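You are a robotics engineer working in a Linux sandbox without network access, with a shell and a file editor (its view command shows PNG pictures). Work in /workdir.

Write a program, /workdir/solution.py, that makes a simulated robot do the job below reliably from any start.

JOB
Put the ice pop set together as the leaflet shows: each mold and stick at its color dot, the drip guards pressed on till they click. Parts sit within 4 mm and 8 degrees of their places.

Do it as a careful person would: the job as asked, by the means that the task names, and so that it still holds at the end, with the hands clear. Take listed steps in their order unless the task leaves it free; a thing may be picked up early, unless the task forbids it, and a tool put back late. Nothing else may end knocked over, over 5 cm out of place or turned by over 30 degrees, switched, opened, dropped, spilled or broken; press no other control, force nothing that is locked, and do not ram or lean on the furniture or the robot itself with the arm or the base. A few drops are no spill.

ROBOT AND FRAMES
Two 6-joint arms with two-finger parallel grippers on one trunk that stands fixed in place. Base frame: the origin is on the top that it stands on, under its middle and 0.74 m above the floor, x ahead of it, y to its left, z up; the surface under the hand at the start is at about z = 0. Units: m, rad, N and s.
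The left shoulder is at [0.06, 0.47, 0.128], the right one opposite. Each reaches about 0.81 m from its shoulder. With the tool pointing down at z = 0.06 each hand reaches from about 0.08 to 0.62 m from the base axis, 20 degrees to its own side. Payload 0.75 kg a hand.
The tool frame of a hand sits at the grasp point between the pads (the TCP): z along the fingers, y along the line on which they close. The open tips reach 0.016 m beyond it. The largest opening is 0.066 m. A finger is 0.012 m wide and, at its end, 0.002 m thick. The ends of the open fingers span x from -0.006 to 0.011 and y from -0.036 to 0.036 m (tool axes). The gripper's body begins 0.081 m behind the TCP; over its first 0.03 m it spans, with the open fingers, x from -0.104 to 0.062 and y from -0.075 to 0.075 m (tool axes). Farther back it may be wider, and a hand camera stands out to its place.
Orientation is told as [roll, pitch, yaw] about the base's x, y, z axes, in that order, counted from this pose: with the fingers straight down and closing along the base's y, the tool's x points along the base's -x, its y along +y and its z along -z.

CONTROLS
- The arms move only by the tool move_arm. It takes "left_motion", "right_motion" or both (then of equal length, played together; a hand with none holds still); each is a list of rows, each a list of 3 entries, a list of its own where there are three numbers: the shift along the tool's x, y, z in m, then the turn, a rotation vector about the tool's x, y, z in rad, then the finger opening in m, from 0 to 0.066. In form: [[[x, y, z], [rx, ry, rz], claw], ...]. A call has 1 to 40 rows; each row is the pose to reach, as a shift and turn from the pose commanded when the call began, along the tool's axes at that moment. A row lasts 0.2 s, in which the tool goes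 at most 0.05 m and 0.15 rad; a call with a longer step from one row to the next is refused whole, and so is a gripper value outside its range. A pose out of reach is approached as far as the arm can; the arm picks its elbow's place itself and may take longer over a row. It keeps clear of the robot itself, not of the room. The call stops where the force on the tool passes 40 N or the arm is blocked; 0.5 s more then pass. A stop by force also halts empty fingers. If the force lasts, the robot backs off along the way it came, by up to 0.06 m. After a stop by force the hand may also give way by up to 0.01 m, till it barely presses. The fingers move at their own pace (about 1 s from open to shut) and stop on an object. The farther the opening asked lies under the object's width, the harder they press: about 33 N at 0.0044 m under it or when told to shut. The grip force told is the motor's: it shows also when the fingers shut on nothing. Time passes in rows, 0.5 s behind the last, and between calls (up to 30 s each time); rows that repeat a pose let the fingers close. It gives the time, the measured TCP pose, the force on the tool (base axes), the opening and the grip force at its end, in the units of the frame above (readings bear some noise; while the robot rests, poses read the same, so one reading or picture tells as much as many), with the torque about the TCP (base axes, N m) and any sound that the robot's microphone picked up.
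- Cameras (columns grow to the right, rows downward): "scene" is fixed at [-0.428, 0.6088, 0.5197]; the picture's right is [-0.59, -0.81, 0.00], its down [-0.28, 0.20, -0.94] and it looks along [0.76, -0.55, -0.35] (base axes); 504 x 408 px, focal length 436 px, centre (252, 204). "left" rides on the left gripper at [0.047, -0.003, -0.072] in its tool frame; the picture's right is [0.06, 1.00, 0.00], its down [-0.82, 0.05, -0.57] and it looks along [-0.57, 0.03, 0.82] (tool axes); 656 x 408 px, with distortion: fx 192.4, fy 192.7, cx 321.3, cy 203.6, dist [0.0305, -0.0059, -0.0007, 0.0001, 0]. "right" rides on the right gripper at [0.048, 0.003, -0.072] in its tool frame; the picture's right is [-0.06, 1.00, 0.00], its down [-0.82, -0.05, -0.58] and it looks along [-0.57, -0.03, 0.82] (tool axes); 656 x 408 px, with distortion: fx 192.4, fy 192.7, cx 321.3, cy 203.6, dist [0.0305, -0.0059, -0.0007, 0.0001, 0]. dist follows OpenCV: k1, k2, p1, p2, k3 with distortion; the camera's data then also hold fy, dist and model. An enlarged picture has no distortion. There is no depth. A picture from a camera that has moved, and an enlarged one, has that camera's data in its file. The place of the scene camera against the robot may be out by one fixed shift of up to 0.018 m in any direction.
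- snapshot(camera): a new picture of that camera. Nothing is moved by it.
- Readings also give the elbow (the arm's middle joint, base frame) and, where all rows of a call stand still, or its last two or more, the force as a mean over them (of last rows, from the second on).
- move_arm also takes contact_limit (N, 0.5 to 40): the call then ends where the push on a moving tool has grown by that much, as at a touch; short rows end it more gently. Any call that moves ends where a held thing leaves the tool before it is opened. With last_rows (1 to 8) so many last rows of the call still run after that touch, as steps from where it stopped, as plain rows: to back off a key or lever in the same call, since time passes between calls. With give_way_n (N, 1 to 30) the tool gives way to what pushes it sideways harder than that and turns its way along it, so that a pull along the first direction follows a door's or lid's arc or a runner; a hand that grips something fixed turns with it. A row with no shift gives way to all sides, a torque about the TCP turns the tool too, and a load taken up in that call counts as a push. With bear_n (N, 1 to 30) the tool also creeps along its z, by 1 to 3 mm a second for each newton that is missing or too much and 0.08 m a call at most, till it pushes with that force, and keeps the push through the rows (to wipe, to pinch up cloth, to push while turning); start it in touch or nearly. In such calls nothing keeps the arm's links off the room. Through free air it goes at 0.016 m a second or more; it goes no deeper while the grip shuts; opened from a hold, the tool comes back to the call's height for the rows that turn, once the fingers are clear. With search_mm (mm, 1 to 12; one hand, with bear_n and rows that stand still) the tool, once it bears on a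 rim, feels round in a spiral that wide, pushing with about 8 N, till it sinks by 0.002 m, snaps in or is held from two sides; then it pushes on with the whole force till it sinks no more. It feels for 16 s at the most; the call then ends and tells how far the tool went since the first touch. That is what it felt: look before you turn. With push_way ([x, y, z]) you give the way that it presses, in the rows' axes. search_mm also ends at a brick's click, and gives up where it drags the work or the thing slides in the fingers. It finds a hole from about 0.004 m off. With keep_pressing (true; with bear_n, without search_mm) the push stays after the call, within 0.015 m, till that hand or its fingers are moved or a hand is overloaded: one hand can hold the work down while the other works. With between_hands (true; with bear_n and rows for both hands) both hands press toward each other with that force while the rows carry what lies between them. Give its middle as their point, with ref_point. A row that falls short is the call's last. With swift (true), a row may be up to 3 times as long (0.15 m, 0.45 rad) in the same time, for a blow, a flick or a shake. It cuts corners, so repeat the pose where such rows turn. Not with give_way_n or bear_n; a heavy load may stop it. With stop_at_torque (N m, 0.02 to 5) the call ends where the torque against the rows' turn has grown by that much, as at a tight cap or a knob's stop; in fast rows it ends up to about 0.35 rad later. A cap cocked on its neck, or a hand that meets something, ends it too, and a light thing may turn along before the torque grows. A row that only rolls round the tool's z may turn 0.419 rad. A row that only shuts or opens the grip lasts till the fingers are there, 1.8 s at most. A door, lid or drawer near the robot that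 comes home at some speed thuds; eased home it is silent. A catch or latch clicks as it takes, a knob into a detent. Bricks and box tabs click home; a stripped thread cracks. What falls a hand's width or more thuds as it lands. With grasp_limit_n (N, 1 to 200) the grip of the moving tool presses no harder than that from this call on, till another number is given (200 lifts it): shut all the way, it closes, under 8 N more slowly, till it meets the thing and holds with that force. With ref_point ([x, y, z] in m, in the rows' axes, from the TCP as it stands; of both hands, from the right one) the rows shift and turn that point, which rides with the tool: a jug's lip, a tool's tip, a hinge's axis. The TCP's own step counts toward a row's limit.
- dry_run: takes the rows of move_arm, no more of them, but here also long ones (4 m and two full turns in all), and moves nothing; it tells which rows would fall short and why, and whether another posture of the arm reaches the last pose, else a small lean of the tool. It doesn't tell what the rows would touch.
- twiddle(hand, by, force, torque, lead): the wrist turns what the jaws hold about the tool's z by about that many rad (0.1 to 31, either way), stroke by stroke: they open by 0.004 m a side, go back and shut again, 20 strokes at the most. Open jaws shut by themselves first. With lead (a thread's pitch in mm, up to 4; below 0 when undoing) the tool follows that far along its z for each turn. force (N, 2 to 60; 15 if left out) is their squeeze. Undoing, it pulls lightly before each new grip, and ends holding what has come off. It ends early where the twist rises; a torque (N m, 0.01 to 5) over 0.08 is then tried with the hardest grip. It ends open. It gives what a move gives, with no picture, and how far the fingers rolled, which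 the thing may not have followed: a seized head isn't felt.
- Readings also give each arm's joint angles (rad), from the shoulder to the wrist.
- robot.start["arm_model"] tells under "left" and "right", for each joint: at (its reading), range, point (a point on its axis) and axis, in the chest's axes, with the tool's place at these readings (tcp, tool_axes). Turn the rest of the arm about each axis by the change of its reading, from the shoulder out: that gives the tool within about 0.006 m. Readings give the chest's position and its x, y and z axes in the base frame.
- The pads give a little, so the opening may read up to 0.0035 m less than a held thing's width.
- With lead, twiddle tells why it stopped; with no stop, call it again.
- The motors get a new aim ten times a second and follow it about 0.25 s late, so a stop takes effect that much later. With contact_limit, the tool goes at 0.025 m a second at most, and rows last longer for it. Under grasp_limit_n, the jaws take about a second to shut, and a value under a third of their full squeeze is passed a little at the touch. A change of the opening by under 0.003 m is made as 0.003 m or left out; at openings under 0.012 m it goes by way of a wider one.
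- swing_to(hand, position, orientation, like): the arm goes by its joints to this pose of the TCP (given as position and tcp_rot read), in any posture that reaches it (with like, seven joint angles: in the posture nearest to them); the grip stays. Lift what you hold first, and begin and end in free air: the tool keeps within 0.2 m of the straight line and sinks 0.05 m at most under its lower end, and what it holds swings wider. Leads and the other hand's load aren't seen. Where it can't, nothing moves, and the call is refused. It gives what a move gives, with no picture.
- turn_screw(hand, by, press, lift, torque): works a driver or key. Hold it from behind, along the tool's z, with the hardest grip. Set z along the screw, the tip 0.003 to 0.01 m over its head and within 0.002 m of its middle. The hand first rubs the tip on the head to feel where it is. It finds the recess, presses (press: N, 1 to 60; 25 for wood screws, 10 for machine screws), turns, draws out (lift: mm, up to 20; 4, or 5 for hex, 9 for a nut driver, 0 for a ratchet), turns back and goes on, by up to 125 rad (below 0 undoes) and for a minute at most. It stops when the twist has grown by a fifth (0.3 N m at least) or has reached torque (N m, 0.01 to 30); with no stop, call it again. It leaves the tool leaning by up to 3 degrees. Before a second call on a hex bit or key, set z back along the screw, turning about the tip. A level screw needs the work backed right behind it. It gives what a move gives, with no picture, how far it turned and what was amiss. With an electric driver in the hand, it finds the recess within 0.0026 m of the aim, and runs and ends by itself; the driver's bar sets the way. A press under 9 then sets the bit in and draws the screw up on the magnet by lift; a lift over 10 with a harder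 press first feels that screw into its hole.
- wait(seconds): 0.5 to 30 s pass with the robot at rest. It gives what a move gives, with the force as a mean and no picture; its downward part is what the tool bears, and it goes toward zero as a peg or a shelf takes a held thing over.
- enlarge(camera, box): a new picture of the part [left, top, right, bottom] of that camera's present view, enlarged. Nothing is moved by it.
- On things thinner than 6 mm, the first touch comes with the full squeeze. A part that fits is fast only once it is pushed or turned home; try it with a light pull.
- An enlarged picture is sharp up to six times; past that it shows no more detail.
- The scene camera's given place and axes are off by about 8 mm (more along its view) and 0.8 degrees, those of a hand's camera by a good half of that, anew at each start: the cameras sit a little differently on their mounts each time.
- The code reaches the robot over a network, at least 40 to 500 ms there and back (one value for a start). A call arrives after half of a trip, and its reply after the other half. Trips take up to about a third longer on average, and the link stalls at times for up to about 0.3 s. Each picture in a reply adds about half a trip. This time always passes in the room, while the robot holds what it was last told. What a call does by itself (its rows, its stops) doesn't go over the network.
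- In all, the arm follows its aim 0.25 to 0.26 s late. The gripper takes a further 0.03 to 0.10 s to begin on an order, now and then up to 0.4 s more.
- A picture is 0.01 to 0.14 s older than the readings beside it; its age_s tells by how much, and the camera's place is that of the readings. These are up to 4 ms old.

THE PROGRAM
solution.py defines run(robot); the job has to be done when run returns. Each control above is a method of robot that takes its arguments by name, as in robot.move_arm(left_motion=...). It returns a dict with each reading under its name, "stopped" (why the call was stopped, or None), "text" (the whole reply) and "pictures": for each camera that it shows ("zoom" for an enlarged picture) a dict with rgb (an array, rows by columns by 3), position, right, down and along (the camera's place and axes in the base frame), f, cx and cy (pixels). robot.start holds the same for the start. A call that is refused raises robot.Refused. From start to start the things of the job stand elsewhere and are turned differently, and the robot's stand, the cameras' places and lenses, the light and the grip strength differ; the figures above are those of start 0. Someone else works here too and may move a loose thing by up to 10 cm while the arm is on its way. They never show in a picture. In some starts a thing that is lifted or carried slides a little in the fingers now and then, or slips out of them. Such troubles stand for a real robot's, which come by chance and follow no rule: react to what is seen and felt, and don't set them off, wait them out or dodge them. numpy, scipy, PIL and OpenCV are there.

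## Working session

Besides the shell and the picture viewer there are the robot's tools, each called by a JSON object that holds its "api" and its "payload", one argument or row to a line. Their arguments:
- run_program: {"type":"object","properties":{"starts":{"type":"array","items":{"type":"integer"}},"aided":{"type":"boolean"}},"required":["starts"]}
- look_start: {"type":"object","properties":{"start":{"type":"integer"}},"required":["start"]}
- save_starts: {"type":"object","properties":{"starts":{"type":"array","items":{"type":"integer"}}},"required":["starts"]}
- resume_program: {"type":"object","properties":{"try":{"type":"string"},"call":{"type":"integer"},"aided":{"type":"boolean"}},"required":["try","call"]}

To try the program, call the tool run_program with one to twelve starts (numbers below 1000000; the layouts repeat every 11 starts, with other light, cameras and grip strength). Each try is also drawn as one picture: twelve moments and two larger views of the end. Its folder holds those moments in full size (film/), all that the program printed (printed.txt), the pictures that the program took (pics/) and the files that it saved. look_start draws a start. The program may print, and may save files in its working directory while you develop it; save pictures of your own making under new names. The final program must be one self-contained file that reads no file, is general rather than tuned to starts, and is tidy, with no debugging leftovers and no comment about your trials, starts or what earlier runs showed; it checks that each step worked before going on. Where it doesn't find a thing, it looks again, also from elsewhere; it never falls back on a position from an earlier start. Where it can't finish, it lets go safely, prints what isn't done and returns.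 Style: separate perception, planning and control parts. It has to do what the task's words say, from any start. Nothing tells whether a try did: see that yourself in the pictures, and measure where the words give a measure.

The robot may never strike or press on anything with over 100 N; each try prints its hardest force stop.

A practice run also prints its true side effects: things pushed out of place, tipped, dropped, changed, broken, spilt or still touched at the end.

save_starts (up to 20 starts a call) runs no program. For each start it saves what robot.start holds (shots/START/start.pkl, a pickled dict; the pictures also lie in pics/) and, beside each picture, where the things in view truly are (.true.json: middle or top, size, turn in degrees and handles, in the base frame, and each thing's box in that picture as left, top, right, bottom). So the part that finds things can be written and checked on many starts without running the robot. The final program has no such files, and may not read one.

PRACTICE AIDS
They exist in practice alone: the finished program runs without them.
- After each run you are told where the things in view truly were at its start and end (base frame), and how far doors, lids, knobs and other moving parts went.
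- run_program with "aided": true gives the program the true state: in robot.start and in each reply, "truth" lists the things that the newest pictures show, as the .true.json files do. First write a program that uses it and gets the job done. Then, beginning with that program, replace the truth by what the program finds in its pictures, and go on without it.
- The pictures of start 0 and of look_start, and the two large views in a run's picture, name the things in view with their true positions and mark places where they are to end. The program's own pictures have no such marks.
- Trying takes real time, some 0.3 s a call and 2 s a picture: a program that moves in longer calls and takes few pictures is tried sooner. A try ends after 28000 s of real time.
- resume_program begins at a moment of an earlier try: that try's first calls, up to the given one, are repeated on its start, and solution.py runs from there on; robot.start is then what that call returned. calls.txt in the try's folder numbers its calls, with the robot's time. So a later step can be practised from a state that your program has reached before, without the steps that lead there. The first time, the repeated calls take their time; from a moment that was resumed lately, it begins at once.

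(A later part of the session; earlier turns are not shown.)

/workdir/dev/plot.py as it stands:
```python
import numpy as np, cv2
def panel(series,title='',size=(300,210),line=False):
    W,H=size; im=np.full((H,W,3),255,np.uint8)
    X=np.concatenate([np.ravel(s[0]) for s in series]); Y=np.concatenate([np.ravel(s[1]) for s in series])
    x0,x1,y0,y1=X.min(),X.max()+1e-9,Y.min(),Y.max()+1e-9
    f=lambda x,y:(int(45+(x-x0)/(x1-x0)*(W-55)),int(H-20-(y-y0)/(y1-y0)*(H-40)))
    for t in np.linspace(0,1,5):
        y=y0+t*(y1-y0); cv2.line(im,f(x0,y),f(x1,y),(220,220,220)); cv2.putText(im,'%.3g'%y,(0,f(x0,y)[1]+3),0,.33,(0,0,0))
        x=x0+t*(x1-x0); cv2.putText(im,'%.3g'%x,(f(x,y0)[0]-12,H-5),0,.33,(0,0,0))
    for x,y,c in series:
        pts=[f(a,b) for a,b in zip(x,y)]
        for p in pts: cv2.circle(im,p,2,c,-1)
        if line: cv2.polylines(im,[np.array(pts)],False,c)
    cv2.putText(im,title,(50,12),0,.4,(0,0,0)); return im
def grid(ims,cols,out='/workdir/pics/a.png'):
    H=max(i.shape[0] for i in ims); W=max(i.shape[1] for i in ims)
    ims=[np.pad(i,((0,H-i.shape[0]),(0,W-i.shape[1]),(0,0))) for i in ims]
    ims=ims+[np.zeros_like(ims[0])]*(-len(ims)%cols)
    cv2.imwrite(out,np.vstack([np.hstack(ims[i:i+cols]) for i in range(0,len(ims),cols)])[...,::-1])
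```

```bash
cd /workdir; cat src/h_control.py; cat src/b_robot.py
```

```text
# ---------------------------------------------------------------------------------------------------------------------
# Control
# ---------------------------------------------------------------------------------------------------------------------


class Trouble(Exception):
    """A step did not work out."""


class NoWay(Trouble):
    """An arm cannot get to a posture."""


class Play:
    """Learns how far each joint's aim has to lead the joint, against its sag and against its friction.

    A joint's lead is: a local bias + a constant + sag * load + heading * (friction + growth * |load|).
    """

    def __init__(self, side):
        self.side = side
        self.terms = np.zeros((6, 5))
        self.terms[:, 1:] = 1e-3 * np.array([(0, 0, 2.7, 0), (-3, -3.4, 9, 1.4), (-4, 0, 5.5, 0),
                                             (0, -13, 1.5, 0), (0, -2, 2, 0), (0, 0, 3, 0)])
        spread = np.array([[1, 2, 0, 1, 0], [3, 5, 1, 4, 0.6], [2, 5, 1, 3, 0.6],
                           [1, 2, 2, 1, 0], [2, 3, 2, 2, 0], [1, 2, 0, 2, 0]]) * 1e-3
        self.doubt = spread[:, :, None] ** 2 * np.eye(5)
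        self.noise = np.array([0.7, 1.5, 1.5, 1, 1.5, 1]) * 1e-3

    def factors(self, joints, heading):
        load = gravity_load(self.side, joints)
        return np.stack(np.broadcast_arrays(1.0, 1.0, load, heading, heading * np.abs(load)), -1)

    def lead(self, joints, heading):
        return (self.factors(joints, heading) * self.terms).sum(-1)

    def learn(self, joints, heading, miss, travel):
        """Takes in by how much the joints missed their goal at the end of a move."""
        fading = np.exp(-travel / 0.5)
        self.terms[:, 0] *= fading
        self.doubt[:, 0, :] *= fading
        self.doubt[:, :, 0] *= fading
        self.doubt[:, 0, 0] += self.noise ** 2 * (2 * (1 - fading ** 2) + 0.3)
        factors = self.factors(joints, heading)
        for joint in np.flatnonzero(heading):
            link = self.doubt[joint] @ factors[joint]
            expected = factors[joint] @ link + self.noise[joint] ** 2
            gain = link / max(expected, miss[joint] ** 2 / 6)
            self.terms[joint] += gain * miss[joint]
            self.doubt[joint] -= np.outer(gain, link)


class Link:
    """The calls to the robot and its newest readings."""

    def __init__(self, robot):
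        self.robot, self.readings = robot, robot.start

    def call(self, name, **arguments):
        reply = getattr(self.robot, name)(**arguments)
        if "left_position" in reply:
            self.readings = reply
        return reply


class Arm:
    """Moves one arm by its joint angles as they read."""
    STIFFNESS = np.array([300, 400, 300, 80, 90, 50])

    def __init__(self, link, side):
        self.link, self.side, self.play = link, side, Play(side)
        mount = invert(self.read_pose()) @ camera_pose(link.readings["pictures"][side])
        self.calibration = Calibration(side, mount, Palette())
        self.opening, self.aim, self.heading, self.snaps = WIDEST, None, np.zeros(6), 0
        self.record = Record()

    def read(self, name):
        return np.array(self.link.readings[f"{self.side}_{name}"])

    def read_pose(self):
        return make_pose(Rotation.from_euler("xyz", self.read("tcp_rot")).as_matrix(), self.read("position")) @ POINTING_DOWN

    def joints(self):
        """The joint readings, which are rounded, refined by the reading of the tool's pose."""
        joints = self.read("joint angles")[[0, 1, 3, 4, 5, 6]] * JOINT_SIGNS[self.side]
        read, tool, weights = self.read_pose(), tool_pose(self.side, joints), np.array([5, 5, 5, 1, 1, 1])
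        motion = jacobian(self.side, joints) * weights[:, None]
        miss = np.r_[read[:3, 3] - tool[:3, 3], to_twist(read @ invert(tool))[3:]] * weights
        return joints + np.linalg.solve(motion.T @ motion + np.eye(6), motion.T @ miss)

    def tool(self):
        return self.calibration.tool(self.joints())

    def anchor(self):
        """Sets the commanded pose, from which all rows count, to a known one that holds the arm where it is."""
        joints = self.joints()
        self.aim, self.heading = tool_pose(self.side, joints + self.play.lead(joints, 0)), np.zeros(6)
        angles = Rotation.from_matrix((self.aim @ POINTING_DOWN)[:3, :3]).as_euler("xyz")
        try:
            self.link.call("swing_to", hand=self.side, position=self.aim[:3, 3].tolist(), orientation=angles.tolist(),
                           like=self.read("joint angles").tolist())
        except self.link.robot.Refused:
            self.aim = self.read_pose()

    def send(self, aims):
        """Plays a row for each of these joint aims."""
        if self.aim is None:
            self.anchor()
        poses = [self.aim]
        for pose in tool_pose(self.side, aims):
            distance, angle = apart(poses[-1], pose)
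            count = 1 + int(max(distance / 0.047, angle / 0.14))
            poses.extend(blend(poses[-1], pose, np.arange(1, count + 1) / count))
        for first in range(1, len(poses), 40):
            twists = to_twist(invert(self.aim) @ np.array(poses[first:first + 40]))
            rows = [[twist[:3].tolist(), twist[3:].tolist(), self.opening] for twist in twists]
            reply = self.link.call("move_arm", **{f"{self.side}_motion": rows})
            self.aim = self.aim @ from_twist(twists[-1])
            self.snaps += any(sound in str(reply.get("heard")) for sound in ("snap", "click"))
            if reply["stopped"] or "short by" in reply["text"]:
                self.aim = None
                raise Trouble(f"the {self.side} arm stopped: {reply['stopped'] or 'out of reach'}")

    def follow(self, path, step=0.035, free=True, onward=False):
        """Follows joint angles, about a step a row, to a halt.

        In free air it learns from how it ends. If it is to go onward, the aims stay against the joints' friction.
        """
        start = self.joints()
        path = np.vstack([start, path])
        tools = tool_pose(self.side, path)
        distance, angle = apart(tools[:-1], tools[1:])
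        progress = np.concatenate([[0], np.cumsum(np.maximum(distance / step, angle / min(0.125, 6 * step)) + 1e-9)])
        pace = np.cumsum([0.6] + [1] * int(progress[-1]) + [0.5, 0.15])
        goals = np.stack([np.interp(pace / pace[-1] * progress[-1], progress, angles) for angles in path.T], -1)
        goals, here, headings = np.vstack([goals] + 2 * [goals[-1]]), start, [self.heading]
        for goal in goals:
            moves = np.abs(goal - here) > 4e-4
            headings.append(np.where(moves, np.sign(goal - here), headings[-1]))
            here = np.where(moves, goal, here)
        aims = goals + self.play.lead(goals, np.array(headings[1:]))
        try:
            self.send(aims if onward else np.vstack([aims, goals[-1] + self.play.lead(goals[-1], 0)]))
        except Trouble:
            self.record.barred.append(goals[min(np.argmin(length(goals - self.joints())) + 2, len(goals) - 1)])
            raise
        self.heading = headings[-1] * onward
        if free:
            self.play.learn(goals[-1], headings[-1], goals[-1] - self.joints(), length(goals[-1] - start))

    def glide(self, tool, step=0.008, free=True, onward=True):
        """Takes the tool straight to a pose."""
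        distance, angle = apart(self.tool(), tool)
        path = self.calibration.joints(blend(self.tool(), tool, np.linspace(0, 1, 2 + int(max(distance / 0.005, angle / 0.03)))))
        if joint_room(path).min() < -0.02 or np.abs(np.diff(path, axis=0)).max() > 0.3:
            raise Trouble(f"the {self.side} arm cannot reach that far")
        self.follow(path[1:], step, free, onward)

    def line_up(self, tool, point):
        """Takes the tool down to just over a pose, till a point of its frame is well in line."""
        for gap in (HOVER, 0.01, 0.007, 0.005, 0.0038, 0.0028):
            self.glide(shift(z=gap) @ tool)
            if gap < 0.006 and length((place_points(self.tool(), point[None]) - place_points(tool, point[None]))[0, :2]) < 0.45 * MM:
                break

    def lower(self, tool, depth):
        """Takes the tool down the last stretch to a pose; it must not lag behind."""
        for height in sorted({max(depth - 0.005, 0), max(depth - 0.015, 0), 0}, reverse=True):
            self.glide(shift(z=height) @ tool, step=0.004, free=False)
            if self.tool()[Z, 3] - tool[Z, 3] - height > 0.003:
                raise Trouble("the part does not go in")

    def press(self, most):
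        """Presses the fingertips straight down, harder and harder, till something snaps; tells whether it did."""
        joints, snaps = self.joints(), self.snaps
        tips = (tool_pose(self.side, joints) @ TIPS)[:3, 3]
        leverage, aim = jacobian(self.side, joints, tips)[:3].T, joints + self.play.lead(joints, self.heading)
        push = np.zeros(3)
        while self.snaps == snaps and self.read("wrist_force")[Z] < most and push[Z] > -2 * most:
            drift = (tool_pose(self.side, self.joints()) @ TIPS)[:3, 3] - tips
            push -= (*np.clip(500 * drift[:2], -2, 2), np.clip(0.4 * (most - self.read("wrist_force")[Z]), 1.5, 8))
            self.send(np.array([aim + leverage @ push / self.STIFFNESS] * 2))
        return self.snaps > snaps

    def grip(self, opening):
        self.opening = float(opening)
        self.link.call("move_arm", **{f"{self.side}_motion": [[[0, 0, 0], [0, 0, 0], self.opening]]})

    def look(self, box=NEAR_BOX):
        reply = self.link.call("enlarge", camera=self.side, box=list(box))
        return View(reply["pictures"]["zoom"], self.calibration, self.joints(), float(self.read("opening")))


class Arms:
    """Both arms: one is out at a time, while the other waits at its home."""

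    def __init__(self, robot):
        link = Link(robot)
        self.by_side = {side: Arm(link, side) for side in SIDES}
        self.scene, self.carried = Scene(), None
        self.planner = Planner(self.scene, {arm.side: arm.calibration for arm in self}, {arm.side: arm.record for arm in self})

    def __iter__(self):
        return iter(self.by_side.values())

    def other(self, arm):
        return next(other for other in self if other is not arm)

    def holds(self, arm):
        return self.carried is not None and self.carried.side == arm.side

    def move(self, arm, joints, opening=WIDEST):
        """Takes an arm to a posture, clear of everything; empty fingers open as told."""
        if self.holds(arm):
            part = self.carried.part
            load = Part(part.shape, part.colour, invert(self.carried.grasp)).spheres()
            spheres = np.vstack([hand_spheres(self.carried.width), load])
        else:
            spheres, arm.opening = hand_spheres(opening), opening
        around = self.planner.surroundings(arm.side, other_joints=self.other(arm).joints())
        path = around.route(arm.joints(), joints, spheres) if joint_room(joints) > 0 else None
        if path is None:
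            arm.record.unreached.append(joints)
            raise NoWay(f"the {arm.side} arm has no free way")
        arm.follow(path)

    def park(self, arm):
        if np.abs(arm.joints() - self.planner.homes[arm.side]).max() > 0.1:
            self.move(arm, self.planner.homes[arm.side])

    def go(self, arm, joints, opening=WIDEST):
        self.park(self.other(arm))
        self.move(arm, joints, opening)

    def go_to_any(self, arm, postures):
        """Takes an arm to the first of these postures that it can get to; tells whether there was one."""
        for _ in range(4):
            if len(postures):
                try:
                    self.go(arm, postures[0])
                    return True
                except NoWay:
                    postures = postures[np.abs(postures - postures[0])[:, :3].max(1) > 0.4]
        return False
# ---------------------------------------------------------------------------------------------------------------------
# Models: the robot
# ---------------------------------------------------------------------------------------------------------------------

SIDES = ("left", "right")
SHOULDER = {"left": np.array([0.06, 0.47, 0.128]), "right": np.array([0.06, -0.47, 0.128])}
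JOINT_SIGNS = {"left": np.array([-1, 1, 1, -1, 1, -1]), "right": np.ones(6)}
JOINT_AXES = (Z, Y, Y, X, Y, X)
JOINT_LOW = np.array([-2.9, -1.72, 0.45, -1.9, 0.3, -2.97])
JOINT_HIGH = np.array([2.9, 1.17, 2.9, 1.9, 2.14, 2.97])
UPPER_ARM, FOREARM, HAND = (0.06, 0.0, 0.3), 0.3, 0.2
POINTING_DOWN = turn(Y, np.pi)
WIDEST = 0.066

# Cross sections of a finger from its tip back: z, least and greatest x, inner and outer face beyond the jaw's line.
FINGER_SECTIONS = MM * np.array([(16, -3, 10, 0, 2), (0, -9, 15, 1.5, 10), (-20, -17, 21, 4, 21),
                                 (-45, -27, 29, 7, 30), (-75, -19, 20, 8, 30)])
# The rest of the hand as boxes (x from, to, y from, to, z from, to): rail, camera, motor, bracket, wrist.
HAND_BOXES = MM * np.array([(-22, 22, -77, 77, -99, -76), (25, 62, -16, 16, -95, -70), (-40, 28, -30, 30, -135, -95),
                            (-118, -40, -26, 26, -138, -95), (-32, 32, -38, 38, -222, -135)])
FIXED_BLOCKS = [Block.rod((0, 0, 0), (0, 0, 0.046), 0.049), Block.rod((0, 0, 0), (0, 0, 0.1), 0.041),
                Block.rod((0, 0, 0.09), (-0.26, 0, 0.8), 0.024)]
for _x, _y, _z in SHOULDER.values():
    FIXED_BLOCKS += [Block.rod((_x, _y, 0), (_x, _y, height), radius) for height, radius in ((0.012, 0.108), (0.08, 0.074), (0.17, 0.062))]
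    FIXED_BLOCKS += [Block(shift(_x - 0.14, _y, 0.03), (0.07, 0.06, 0.03))]
# The robot itself keeps its hands, as if they were wide open, this far from its feet.
KEEP_OUT = FIXED_BLOCKS[:3] + [Block.rod((x, y, -0.1), (x, y, 0.09), 0.114) for x, y, _ in SHOULDER.values()]


def link_poses(side, joints):
    """The poses of the six joints and, last, of the tool."""
    joints = np.asarray(joints, float) - [0, 0, np.pi / 2, 0, 0, 0]
    steps = [shift(*SHOULDER[side]), np.eye(4), shift(*UPPER_ARM), shift(FOREARM), np.eye(4), np.eye(4)]
    poses = [np.eye(4)]
    for index, (step, axis) in enumerate(zip(steps, JOINT_AXES)):
        poses.append(poses[-1] @ step @ turn(axis, joints[..., index]))
    return poses[1:] + [poses[-1] @ shift(HAND) @ turn(Y, np.pi / 2)]


def tool_pose(side, joints):
    return link_poses(side, joints)[-1]


def solve_joints(side, pose):
    """The elbow-up joint angles for a tool pose; not a number where it is out of reach."""
    wrist = pose[..., :3, 3] - HAND * pose[..., :3, Z] - SHOULDER[side]
    upper, reach = length(UPPER_ARM), length(wrist)
    with np.errstate(invalid="ignore"):
        at_shoulder = np.arccos((upper ** 2 + reach ** 2 - FOREARM ** 2) / (2 * upper * reach))
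        at_elbow = np.arccos((upper ** 2 + FOREARM ** 2 - reach ** 2) / (2 * upper * FOREARM))
    waist = np.arctan2(wrist[..., Y], wrist[..., X])
    upper_rise = np.arctan2(wrist[..., Z], length(wrist[..., :2])) + at_shoulder
    forearm_dip = np.pi - at_elbow - upper_rise
    shoulder = np.arctan2(UPPER_ARM[Z], UPPER_ARM[X]) - upper_rise
    rest = invert(turn(Z, waist) @ turn(Y, forearm_dip)) @ pose @ turn(Y, -np.pi / 2)
    return np.stack([waist, shoulder, forearm_dip + np.pi / 2 - shoulder, np.arctan2(rest[..., 1, 0], -rest[..., 2, 0]),
                     np.arccos(np.clip(rest[..., 0, 0], -1, 1)), np.arctan2(rest[..., 0, 1], rest[..., 0, 2])], -1)


def joint_room(joints):
    """How far the joints are from a limit, or from putting the wrist over the waist; below zero where out of reach."""
    shoulder, elbow = joints[..., 1], joints[..., 2]
    ahead = UPPER_ARM[X] * np.cos(shoulder) + UPPER_ARM[Z] * np.sin(shoulder) + FOREARM * np.sin(shoulder + elbow)
    return np.nan_to_num(np.minimum(np.minimum(joints - JOINT_LOW, JOINT_HIGH - joints).min(-1), 5 * ahead - 0.3), nan=-1.0)


def jacobian(side, joints, point=None):
    """Shift of a point on the tool and turn of the tool (rows) for a turn of each joint (columns)."""
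    *poses, tool = link_poses(side, joints)
    point = tool[..., :3, 3] if point is None else point
    return np.stack([np.concatenate([np.cross(pose[..., :3, axis], point - pose[..., :3, 3]), pose[..., :3, axis]], -1)
                     for pose, axis in zip(poses, JOINT_AXES)], -1)


def gravity_load(side, joints):
    """Roughly the torque of the arm's weight on each joint."""
    poses = link_poses(side, joints)
    masses = [(1, 0.8, (0.04, 0, 0.2)), (2, 0.73, (0.19, 0, 0)), (4, 0.11, (0.046, 0, 0)), (5, 0.5, (0.11, 0, 0.01))]
    load = np.zeros(np.shape(joints))
    for link, mass, centre in masses:
        point = place_points(poses[link], np.array([centre]))[..., 0, :]
        load[..., :link + 1] -= 9.81 * mass * jacobian(side, joints, point)[..., Z, :link + 1]
    return load


def finger_corners(opening, sign, sections=FINGER_SECTIONS):
    return np.array([(x, sign * (opening / 2 + y), z) for z, *rest in sections for x in rest[:2] for y in rest[2:]])


def box_surface(box, spacing):
    axes = [np.linspace(low, high, int(np.ceil((high - low) / spacing)) + 1) for low, high in np.reshape(box, (3, 2))]
    points = np.stack(combinations(*axes), -1)
    return points[np.isclose(points[..., None], np.reshape(box, (3, 2))).any((1, 2))]


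def hand_spheres(opening):
    """Spheres (x, y, z, radius) that cover the hand with the margin that it needs."""
    spheres = []
    for z in MM * np.array([16, 12, 7, 0, -8, -17, -27, -38, -50, -62, -74]):
        low, high, inner, outer = [np.interp(-z, -FINGER_SECTIONS[:, 0], column) for column in FINGER_SECTIONS.T[1:]]
        spheres += [(x, sign * (opening / 2 + y), z, 1.2 * MM + 0.04 * (0.016 - z)) for sign in (-1, 1)
                    for x in np.linspace(low, high, 3 if z > -0.01 else 4) for y in (inner, outer)]
    spheres += [(*point, 7 * MM) for point in BODY_POINTS]
    return np.array(spheres)


BODY_POINTS = np.vstack([box_surface(box, spacing) for box, spacing in zip(HAND_BOXES, (0.023, 0.02, 0.04, 0.027, 0.045))])
```

```bash
cd /workdir; cat dev/trace_hooks.py dev/x_trace.py; cat dev/v.py; sed -n 1,200p dev/rl.py | grep -n "def \|class "
```

```text
def install(S,clock):
    import numpy as np, time
    G=S if isinstance(S,dict) else vars(S)
    def wrap(owner,name,text):
        old=owner[name] if isinstance(owner,dict) else getattr(owner,name)
        def new(*a,**k):
            t=time.time(); r=old(*a,**k); m=text(r,*a,**k)
            if m: print('%4.0f'%clock()+(' #%d'%(len(G['REC'].log)-1) if 'REC' in G else ''),m,'(%.1fs)'%(time.time()-t) if time.time()-t>1.5 and name not in('calibrate','map_table','lower','press') else '',flush=True)
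            return r
        if isinstance(owner,dict): owner[name]=new
        else: setattr(owner,name,new)
    mm=lambda v:' '.join('%.0f'%(1000*x) for x in v); mm1=lambda v:' '.join('%.1f'%(1000*x) for x in v)
    tilt=lambda p:np.degrees(np.arccos(np.clip(p[2,2],-1,1)))
    fq=lambda f:'q%.2f f%.2f a%.2f%s n%.0f'%(f.quality,f.filled,f.agreement,' c%.2f'%f.covered if f.covered else '',f.support)
    d=G['describe']
    wrap(G['Scout'],'map_table',lambda r,s:'mapped %d views'%len(s.views))
    wrap(G['Finder'],'identify',lambda r,s,sup,spot:'identify %s at %s: %s tilt %.0f %s views %d'%(d(s.shape,s.colour),mm(spot),mm(r.pose[:3,3]),tilt(r.pose),fq(r),len(s.views)))
    wrap(G,'sight_stand',lambda r,*a,**k:'  stand '+fq(r))
    wrap(G,'calibrate',lambda r,c,s:len(s)%7==0 and '  misfits '+' '.join('%.1f'%x.misfit for x in s))
    wrap(G['Planner'],'next_transfer',lambda r,s,shape:r and 'plan %s slot %d %s w%.0f grasp-tilt %.0f cost %.1f %s'%(d(shape,r.part.colour),r.slot,r.side,r.width*1000,180-tilt(r.grasp),r.cost,'via '+mm(r.rest.pose[:3,3]) if r.rest else ''))
    def change(a,b): t=G['to_twist'](G['invert'](a)@b); return mm1(t[:3])+' deg '+' '.join('%.1f'%x for x in np.degrees(t[3:]))
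    wrap(G,'fit_in_hand',lambda r,v,p,*a:'  in hand %s d %s'%(fq(r),change(p.pose,r.pose)))
    wrap(G,'refit',lambda r,p,*a,**k:'  refit %s %s d %s'%(d(p.shape,p.colour),fq(r),change(p.pose,r.pose)))
    wrap(G['Arm'],'press',lambda r,s,m:'  press %s %s force %s'%(s.side,r,s.read('wrist_force')))
    wrap(G['Arm'],'grip',lambda r,s,o:None)
    def pack(p): return (p.shape.name,p.colour,p.pose.copy(),p.slot)
    def vpack(v): c=v.calibration; return dict(call=v.call,side=c.side,joints=v.joints,opening=v.opening,errors=c.errors.copy(),table=c.palette.table,white=c.palette.white)
    def note(kind,r,views,part,known,**k):
        if 'REC' in G: G['REC'].notes.append(dict(kind=kind,pose=r.pose,q=r.quality,views=[vpack(v) for v in views],part=part,known=[pack(p) for p in known],call=len(G['REC'].log)-1,**k))
    wrap(G['Arm'],'look',lambda r,*a,**k:setattr(r,'call',len(G['REC'].log)-1 if 'REC' in G else 0))
    wrap(G,'fit_in_hand',lambda r,v,p,pads,known,*a,**k:note('hand',r,[v],pack(p),known,pads=pads))
    wrap(G,'refit',lambda r,p,v,known,*a,**k:note('refit',r,[v],pack(p),known))
    wrap(G['Finder'],'identify',lambda r,s,sup,spot:note('identify',r,s.views,(s.shape.name,s.colour,G['shift'](*spot),None),s.known,sup=sup[G['length'](sup[:,:2]-spot[:2])<.08]))
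def _clock():
    for n,k,r in REC.log[::-1]:
        if isinstance(r,dict) and 'clock' in r: return r['clock']
    return 0
import builtins as _bi
def print(*a,**k):
    t=' '.join(map(str,a))
    with open('trace.txt','a') as f: f.write(t+'\n')
    if t.startswith(('Not done','The ice','calls')): _bi.print(t[:300])
    elif t.startswith('Trouble'): _bi.print('#%d'%(len(REC.log)-1),t[9:90])
_run0=run
def run(robot):
    install(globals(),_clock)
    _run0(robot)
"""v.py RUN scale WxH cols call[:kind[:name]]... -> overlays of the recorded fits"""
import sys,rl,sol as S,numpy as np
from sol import *
from plot import grid
R=rl.Run(sys.argv[1]); sc=float(sys.argv[2]); crop=tuple(map(int,sys.argv[3].split('x'))) if 'x' in sys.argv[3] else None; ims=[]
for a in sys.argv[5:]:
    if '/' in a: R=rl.Run(a.split('/')[0]); a=a.split('/')[1]
    c,*k=a.split(':'); ns=R.at(int(c),*(k[:1]),*k[1:]) if k and k[0] else R.at(int(c))
    items=[(R.part(n['part']).shape,n['pose']) for n in ns]
    for v in R.open(ns[-1])[0]: ims.append(rl.text((rl.draw(v,items,sc,crop) if crop else rl.draw(v,items,sc)[:,int(200*sc):int(470*sc)] if sys.argv[3]=="c" else rl.draw(v,items,sc)),a+' q%.2f'%ns[-1]['q']))
grid(ims,int(sys.argv[4]),'/workdir/pics/a.png')
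3:def load(run):
10:def picture(run,L,i,cam=None):
13:def pinhole(p):
20:def readpose(r,h): return S.make_pose(Rotation.from_euler('xyz',r[h+'_tcp_rot']).as_matrix(),r[h+'_position'])@S.POINTING_DOWN
21:def joints_of(r,h):
23:def dataset(run,byread=True):
32:def draw(v,items,scale=1,crop=None,mask=True):
44:def text(im,t): cv2.putText(im,t,(4,14),0,.45,(0,0,0),3); cv2.putText(im,t,(4,14),0,.45,(255,255,0),1); return im
45:def calibrated_dataset(run):
51:def survey_dataset(run):
57:def mapimage(scene,scale=3):
62:def both(v,*a):
65:class Run:
67:    def __init__(s,run):
70:    def view(s,d):
73:    def part(s,p): return S.Part({x.name:x for x in (S.STAND,S.MOLD,S.GUARD,S.STICK)}[p[0]],*p[1:])
74:    def open(s,n): return [s.view(d) for d in n['views']],s.part(n['part']),[s.part(p) for p in n['known']]
75:    def at(s,call,kind=None,name=None): return [n for n in s.notes if n['call']==call and kind in(None,n['kind']) and name in(None,n['part'][0])]
76:    def truth(s,call,name): return [t for t in s.L[call][2].get('truth') or [] if name in t['name']]
```

```bash
cd /workdir/runs; for s in 19 10; do echo "== $s"; grep -n "" 025_start$s/trace.txt | awk -F: '{print $0}' | grep -E "#(1[0-9][0-9]|2[0-7][0-9]) |Trouble" | cut -d: -f2- | cut -c1-150 | head -75; done
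```

```text
== 19
 330 #100   in hand q0.91 f0.76 a0.50 c1.00 n97 d -0.4 -0.7 10.1 deg 0.3 -0.2 0.1 
 330 #100   refit stand q0.89 f0.97 a0.73 c1.00 n455 d -0.6 0.3 -0.2 deg 0.1 -0.1 -0.0 
 335 #103   in hand q0.90 f0.72 a0.46 c1.00 n95 d 0.0 0.1 -0.2 deg -0.0 -0.0 0.0 
 335 #103   refit stand q0.89 f0.96 a0.72 c1.00 n425 d 0.3 -1.0 -0.3 deg 0.0 -0.2 0.0 
 345 #108   in hand q0.87 f0.74 a0.47 c1.00 n93 d 0.0 -0.1 -0.1 deg -0.1 0.0 -0.1 
 345 #108   refit stand q0.88 f0.96 a0.67 c1.00 n313 d 0.0 0.5 0.1 deg 0.0 -0.2 0.0 
 351 #111   in hand q0.88 f0.94 a0.52 c1.00 n78 d 0.0 -0.0 0.1 deg 0.0 -0.1 0.1 
 357 #114   refit stand q0.91 f0.96 a0.70 c1.00 n385 d -0.4 1.4 0.2 deg 0.2 -0.2 -0.2 
 357 #114   refit orange mold q0.83 f0.82 a0.56 c1.00 n100 d 0.5 -0.5 -0.1 deg 0.2 -0.1 0.3 
 357 #114 plan blue mold slot 3 left w28 grasp-tilt 15 cost 0.3  
 369 #117   refit blue mold q0.86 f0.73 a0.34 c1.00 n99 d -0.5 -0.2 0.7 deg -0.3 -0.7 -0.2 
 394 #126   in hand q0.92 f0.87 a0.49 c0.99 n95 d -0.3 0.2 -0.3 deg -0.0 -0.1 -0.2 
 394 #126   refit stand q0.90 f0.94 a0.62 c1.00 n282 d 0.5 -0.2 -0.4 deg -0.0 -0.1 -0.0 
 406 #133   in hand q0.90 f0.87 a0.51 c1.00 n93 d 0.0 0.0 0.1 deg 0.0 -0.1 0.1 
 406 #133   refit stand q0.87 f0.93 a0.55 c1.00 n187 d -0.5 0.4 -0.1 deg -0.0 -0.1 -0.0 
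 412 #136   in hand q0.92 f0.96 a0.52 c1.00 n95 d 0.0 -0.0 -0.1 deg -0.0 0.0 -0.2 
 418 #139   refit stand q0.88 f0.94 a0.59 c1.00 n233 d 0.3 -0.2 0.1 deg -0.0 -0.1 -0.0 
 418 #139   refit blue mold q0.91 f0.81 a0.43 c1.00 n105 d -0.6 -0.1 0.8 deg 0.0 -0.0 -0.1 
 418 #139 plan red mold slot 0 left w50 grasp-tilt 65 cost 3.6 via 270 65 44 (1.6s)
 425 #141   refit red mold q0.82 f0.93 a0.69 c1.00 n93 d -0.5 0.4 -0.4 deg -0.8 -1.8 -1.2 
 446 #149   in hand q0.87 f0.97 a0.69 c1.00 n115 d 3.1 0.7 -0.8 deg 0.5 -1.0 0.3 
 460 #156   in hand q0.94 f0.98 a0.71 c0.99 n126 d 0.2 -0.0 0.1 deg 0.1 -0.5 -0.1 
 463 #158   in hand q0.96 f0.98 a0.67 c1.00 n129 d -0.1 0.0 -0.0 deg -0.1 -0.1 0.4 
 468 #161   refit red mold q0.89 f0.99 a0.74 c1.00 n101 d 1.0 0.4 -0.8 deg -0.0 0.4 -0.2 
 468 #161 plan red mold slot 0 left w28 grasp-tilt 0 cost 0.1  
 475 #163   refit red mold q0.79 f0.82 a0.47 c1.00 n97 d -0.7 0.6 -1.8 deg 0.0 -0.0 0.5 
 492 #171   in hand q0.88 f0.85 a0.53 c1.00 n103 d -0.4 -1.4 1.1 deg -0.3 -0.3 -0.6 
 492 #171   refit stand q0.92 f0.98 a0.54 c1.00 n288 d 0.5 -0.0 -0.3 deg -0.0 -0.1 -0.1 
 506 #178   in hand q0.92 f0.88 a0.57 c1.00 n109 d 0.0 -0.4 -0.2 deg -0.6 -0.0 -0.2 
 506 #178   refit stand q0.91 f0.97 a0.49 c1.00 n168 d 0.3 -0.1 -0.5 deg -0.0 -0.1 0.0 
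 519 #185   in hand q0.86 f0.89 a0.57 c1.00 n101 d 0.0 -0.1 0.3 deg -0.5 0.0 0.0 
 519 #185   refit stand q0.90 f0.97 a0.51 c1.00 n182 d -0.2 -0.3 -0.7 deg 0.0 -0.1 0.0 
Trouble: the part does not go in.
 529 #190   in hand q0.89 f0.86 a0.54 c1.00 n104 d -0.0 0.5 0.4 deg 0.7 0.1 0.2 
 529 #190   refit stand q0.90 f0.98 a0.54 c1.00 n287 d 0.1 -0.2 0.1 deg -0.1 -0.2 -0.1 
 542 #197   in hand q0.86 f0.91 a0.58 c1.00 n100 d 0.0 -0.2 -0.2 deg 0.2 -0.1 0.0 
 542 #197   refit stand q0.89 f0.96 a0.47 c1.00 n159 d 0.1 0.2 -0.6 deg -0.0 -0.1 0.0 
 549 #200   in hand q0.87 f0.97 a0.62 c1.00 n86 d 0.4 0.4 0.1 deg 0.0 -0.4 0.1 
 555 #203   refit stand q0.90 f0.98 a0.62 c1.00 n236 d -0.4 0.0 -0.0 deg 0.0 -0.3 0.1 
 555 #203   refit red mold q0.84 f0.88 a0.54 c1.00 n103 d -0.3 0.4 -0.2 deg 0.1 -0.3 -0.0 
 555 #203 plan green mold slot 2 left w28 grasp-tilt 90 cost 3.1 via 215 45 23 (2.0s)
 561 #205   refit green mold q0.80 f0.98 a0.72 c1.00 n68 d 1.7 2.8 -1.7 deg -0.7 -0.0 2.2 
 579 #213   in hand q0.93 f0.95 a0.65 c1.00 n52 d 0.7 0.7 5.6 deg 4.9 -0.8 -0.2 
 593 #220   in hand q0.86 f0.94 a0.61 c1.00 n46 d -0.2 1.9 -0.5 deg -0.0 0.5 0.0 
 596 #222   in hand q0.83 f0.93 a0.59 c1.00 n44 d -0.1 0.9 -0.2 deg 0.0 -0.2 0.1 
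Trouble: the green mold does not sit right.
 603 #226   in hand q0.85 f0.93 a0.58 c1.00 n45 d 0.0 0.1 -0.0 deg 0.0 0.0 0.0 
 615 #232   in hand q0.87 f0.96 a0.61 c1.00 n46 d 0.0 0.1 -0.0 deg 0.0 0.1 0.0 
Trouble: the part does not go in.
 624 #237   in hand q0.86 f0.95 a0.60 c1.00 n45 d 0.0 -0.1 0.0 deg 0.0 0.0 0.0 
 638 #244   in hand q0.85 f0.95 a0.60 c1.00 n45 d -0.1 0.1 -0.0 deg 0.0 -0.1 0.1 
Trouble: the part does not go in.
 647 #249   in hand q0.85 f0.95 a0.60 c1.00 n44 d 0.0 -0.1 0.0 deg 0.0 0.0 0.0 
 661 #256   in hand q0.84 f0.95 a0.59 c1.00 n44 d 0.0 0.2 -0.1 deg 0.0 0.1 0.0 
Trouble: the part does not go in.
 670 #261   in hand q0.95 f0.97 a0.66 c1.00 n52 d 0.0 -2.0 -5.2 deg 3.9 0.3 -0.1 
 679 #266   in hand q0.93 f0.94 a0.59 c1.00 n50 d -0.0 0.1 -0.0 deg 0.0 0.0 -0.0 
 682 #268   in hand q0.92 f0.95 a0.60 c1.00 n48 d -0.0 1.1 -0.3 deg 0.0 0.1 0.0 
Trouble: the green mold does not sit right.
 688 #272   in hand q0.90 f0.94 a0.59 c1.00 n48 d -0.0 0.2 -0.0 deg 0.0 0.0 0.0 
 702 #279   in hand q0.87 f0.94 a0.57 c1.00 n44 d -0.0 0.4 -0.1 deg -0.0 -0.1 0.0 
== 10
 306 #101   refit green mold q0.88 f0.87 a0.48 c1.00 n110 d -0.9 -0.5 0.3 deg 0.1 0.1 1.1 
 324 #109   in hand q0.88 f0.68 a0.23 c0.88 n165 d -0.5 -0.7 -0.5 deg -0.4 0.0 0.1 
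 324 #109   refit stand q0.94 f0.93 a0.57 c1.00 n319 d -0.3 -0.2 0.2 deg -0.1 -0.1 0.0 
 335 #116   in hand q0.89 f0.86 a0.45 c0.97 n190 d -9.0 0.0 4.9 deg -0.6 11.6 -0.2 
 335 #116   refit stand q0.93 f0.87 a0.53 c1.00 n257 d -0.1 0.1 0.3 deg -0.1 -0.1 -0.1 
 341 #120   in hand q0.81 f0.88 a0.55 c0.99 n173 d -0.1 0.4 0.0 deg 0.4 0.0 0.1 
 341 #120   refit stand q0.95 f0.98 a0.61 c1.00 n278 d 0.2 -0.2 0.3 deg -0.1 0.0 -0.0 
 351 #126   in hand q0.83 f0.90 a0.56 c0.99 n177 d -0.1 -0.3 -0.1 deg -0.2 0.2 0.1 (1.7s)
 351 #126   refit stand q0.95 f0.86 a0.53 c1.00 n250 d -0.4 -0.2 0.1 deg -0.1 0.1 0.1 
Trouble: the part does not go in.
 359 #131   in hand q0.84 f0.88 a0.55 c0.98 n178 d 0.2 -0.0 -0.0 deg 0.0 -0.2 -0.0 (1.9s)
 359 #131   refit stand q0.95 f0.90 a0.57 c1.00 n283 d -4.3 -1.1 0.2 deg -0.0 -0.1 0.0 
 370 #138   in hand q0.81 f0.89 a0.55 c0.99 n172 d -0.1 0.2 -0.0 deg -0.2 0.2 -0.0 
 370 #138   refit stand q0.95 f0.94 a0.59 c1.00 n249 d -0.6 -0.1 -0.0 deg -0.1 0.1 0.1 
Trouble: the part does not go in.
 378 #143   in hand q0.82 f0.90 a0.57 c0.99 n174 d 0.2 0.0 0.3 deg 0.1 -0.3 -0.0 
 378 #143   refit stand q0.95 f0.98 a0.61 c1.00 n262 d -1.9 -0.5 0.2 deg -0.0 -0.0 -0.0 
 389 #150   in hand q0.83 f0.90 a0.56 c0.99 n177 d -0.1 -0.3 -0.2 deg -0.3 0.2 -0.0 
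 389 #150   refit stand q0.95 f0.95 a0.58 c1.00 n250 d -0.4 -0.3 0.1 deg -0.1 0.1 0.1 
Trouble: the part does not go in.
 406 #156   in hand q0.89 f0.95 a0.62 c0.99 n191 d -1.2 0.2 3.1 deg -0.0 0.4 -0.1 
 417 #163   in hand q0.88 f0.95 a0.62 c0.99 n188 d -0.1 0.4 0.1 deg 0.2 0.0 0.1 
 420 #165   in hand q0.86 f0.95 a0.62 c0.98 n183 d 0.1 -0.2 -0.2 deg 0.1 0.1 0.0 
 425 #168   refit green mold q0.08 f0.56 a0.41 c1.00 n7 d 2.8 -1.1 0.7 deg -0.0 0.2 1.5 
Trouble: the green mold is not where it was.
 432 #172 identify green mold at 159 -32 24: 148 -16 23 tilt 75 q0.93 f0.97 a0.79 c0.98 n224 views 2 (2.5s)
 432 #172 plan green mold slot 2 right w50 grasp-tilt 30 cost 2.8  
 445 #174   refit green mold q0.87 f0.88 a0.51 c1.00 n109 d 1.5 1.0 -0.8 deg -0.2 1.2 0.1 
 462 #182   in hand q0.84 f0.61 a0.17 c0.99 n157 d -0.3 -0.3 0.7 deg -0.8 0.0 -0.5 
 462 #182   refit stand q0.57 f0.98 a0.60 c1.00 n189 d 1.2 -1.5 -0.0 deg -0.0 -0.0 0.2 
 473 #189   in hand q0.86 f0.57 a0.14 c0.99 n161 d 0.0 -0.4 0.0 deg -0.6 -0.0 -0.1 
 473 #189   refit stand q0.65 f0.91 a0.53 c1.00 n167 d 0.1 -0.3 -0.0 deg -0.0 -0.1 -0.0 
 478 #192   in hand q0.81 f0.93 a0.14 c0.99 n153 d 0.2 -0.3 -0.0 deg -0.4 -0.0 -0.1 
 483 #195   refit stand q0.94 f0.83 a0.57 c1.00 n402 d -2.2 -0.4 0.3 deg -0.1 -0.1 -0.2 
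 483 #195   refit green mold q0.91 f0.89 a0.52 c1.00 n114 d -1.8 1.2 0.4 deg 0.0 -0.1 0.6 
 483 #195 plan red mold slot 0 left w28 grasp-tilt 15 cost 1.1  
 498 #198   refit red mold q0.85 f0.61 a0.23 c1.00 n99 d 1.3 0.2 -1.5 deg 0.7 -0.4 -0.7 
 514 #206   in hand q0.87 f0.71 a0.31 c0.87 n93 d 0.2 -0.1 3.1 deg 0.0 0.2 0.0 
 514 #206   refit stand q0.94 f0.97 a0.47 c1.00 n168 d 0.8 0.0 0.1 deg 0.0 0.1 -0.1 
 522 #211   in hand q0.86 f0.71 a0.31 c0.88 n91 d -0.0 -0.0 0.1 deg 0.0 0.1 -0.2 
 522 #211   refit stand q0.91 f0.96 a0.38 c1.00 n119 d 0.1 -0.1 -0.2 deg -0.0 -0.0 0.0 
 526 #214   in hand q0.88 f0.95 a0.34 c0.88 n95 d -0.0 0.1 -0.0 deg -0.0 0.1 0.0 
 531 #217   refit stand q0.93 f0.90 a0.47 c1.00 n177 d -0.4 0.8 -0.1 deg 0.0 -0.0 -0.3 
 531 #217   refit red mold q0.86 f0.75 a0.35 c1.00 n100 d 0.2 -0.4 -0.2 deg -0.0 0.0 -0.2 
 531 #217 plan orange mold slot 1 left w50 grasp-tilt 52 cost 4.5 via 190 50 44 (1.9s)
 542 #219   refit orange mold q0.70 f0.98 a0.70 c1.00 n102 d 3.4 -0.1 -1.8 deg 1.2 -0.6 -0.5 
 542 #219 plan orange mold slot 1 left w50 grasp-tilt 65 cost 4.4 via 190 50 44 (2.3s)
 552 #221   refit orange mold q0.85 f0.95 a0.72 c1.00 n82 d -1.7 -0.4 2.5 deg -0.7 0.0 0.0 
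 568 #229   in hand q0.89 f0.95 a0.66 c1.00 n94 d 0.9 0.3 -0.7 deg -0.1 0.0 -0.4 
 580 #236   in hand q0.89 f0.96 a0.67 c1.00 n94 d -0.1 -0.1 -0.0 deg -0.2 -0.0 0.2 
 582 #238   in hand q0.87 f0.98 a0.69 c1.00 n92 d -0.1 -0.0 -0.0 deg -0.0 -0.0 0.1 
 587 #241   refit orange mold q0.86 f0.98 a0.72 c1.00 n98 d 0.4 0.3 -0.2 deg 0.0 -0.1 -2.7 
 587 #241 plan orange mold slot 1 right w28 grasp-tilt 0 cost 0.2  
 600 #244   refit orange mold q0.87 f0.67 a0.37 c1.00 n103 d -1.4 -0.0 -1.2 deg 0.0 -0.0 2.3 
 614 #252   in hand q0.91 f0.79 a0.44 c1.00 n105 d -0.5 -0.2 -0.6 deg 0.3 0.8 -0.2 
 614 #252   refit stand q0.88 f0.95 a0.57 c1.00 n264 d -0.3 -0.1 0.1 deg -0.0 0.0 -0.0 
 624 #259   in hand q0.90 f0.64 a0.35 c1.00 n104 d 0.1 0.4 -0.2 deg 0.6 -0.1 0.0 
 624 #259   refit stand q0.90 f0.97 a0.49 c1.00 n169 d -0.4 -0.2 0.0 deg -0.0 -0.1 0.1 
 635 #266   in hand q0.87 f0.75 a0.41 c1.00 n101 d -0.0 -0.4 0.1 deg -0.6 0.0 -0.0 
 635 #266   refit stand q0.88 f0.97 a0.51 c1.00 n173 d 0.1 0.0 0.1 deg -0.0 -0.1 0.0 
Trouble: the part does not go in.
 648 #271   in hand q0.92 f0.72 a0.40 c1.00 n107 d 0.1 -0.1 0.2 deg -0.2 -0.2 -0.3 
 648 #271   refit stand q0.87 f0.92 a0.62 c1.00 n289 d 0.0 0.5 0.1 deg 0.1 -0.1 0.1 
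 659 #278   in hand q0.87 f0.78 a0.44 c1.00 n100 d 0.1 0.1 -0.1 deg 0.1 0.0 0.2 
 659 #278   refit stand q0.87 f0.92 a0.55 c1.00 n225 d 0.1 -0.3 0.1 deg -0.0 -0.1 0.1 
Trouble: the drip guard is not where it was.
Trouble: the stand is not where it was.
Trouble: the orange mold is not where it was.
Trouble: the orange mold is not where it was.
Trouble: the orange mold is not where it was.
Trouble: the orange mold is not where it was.
```

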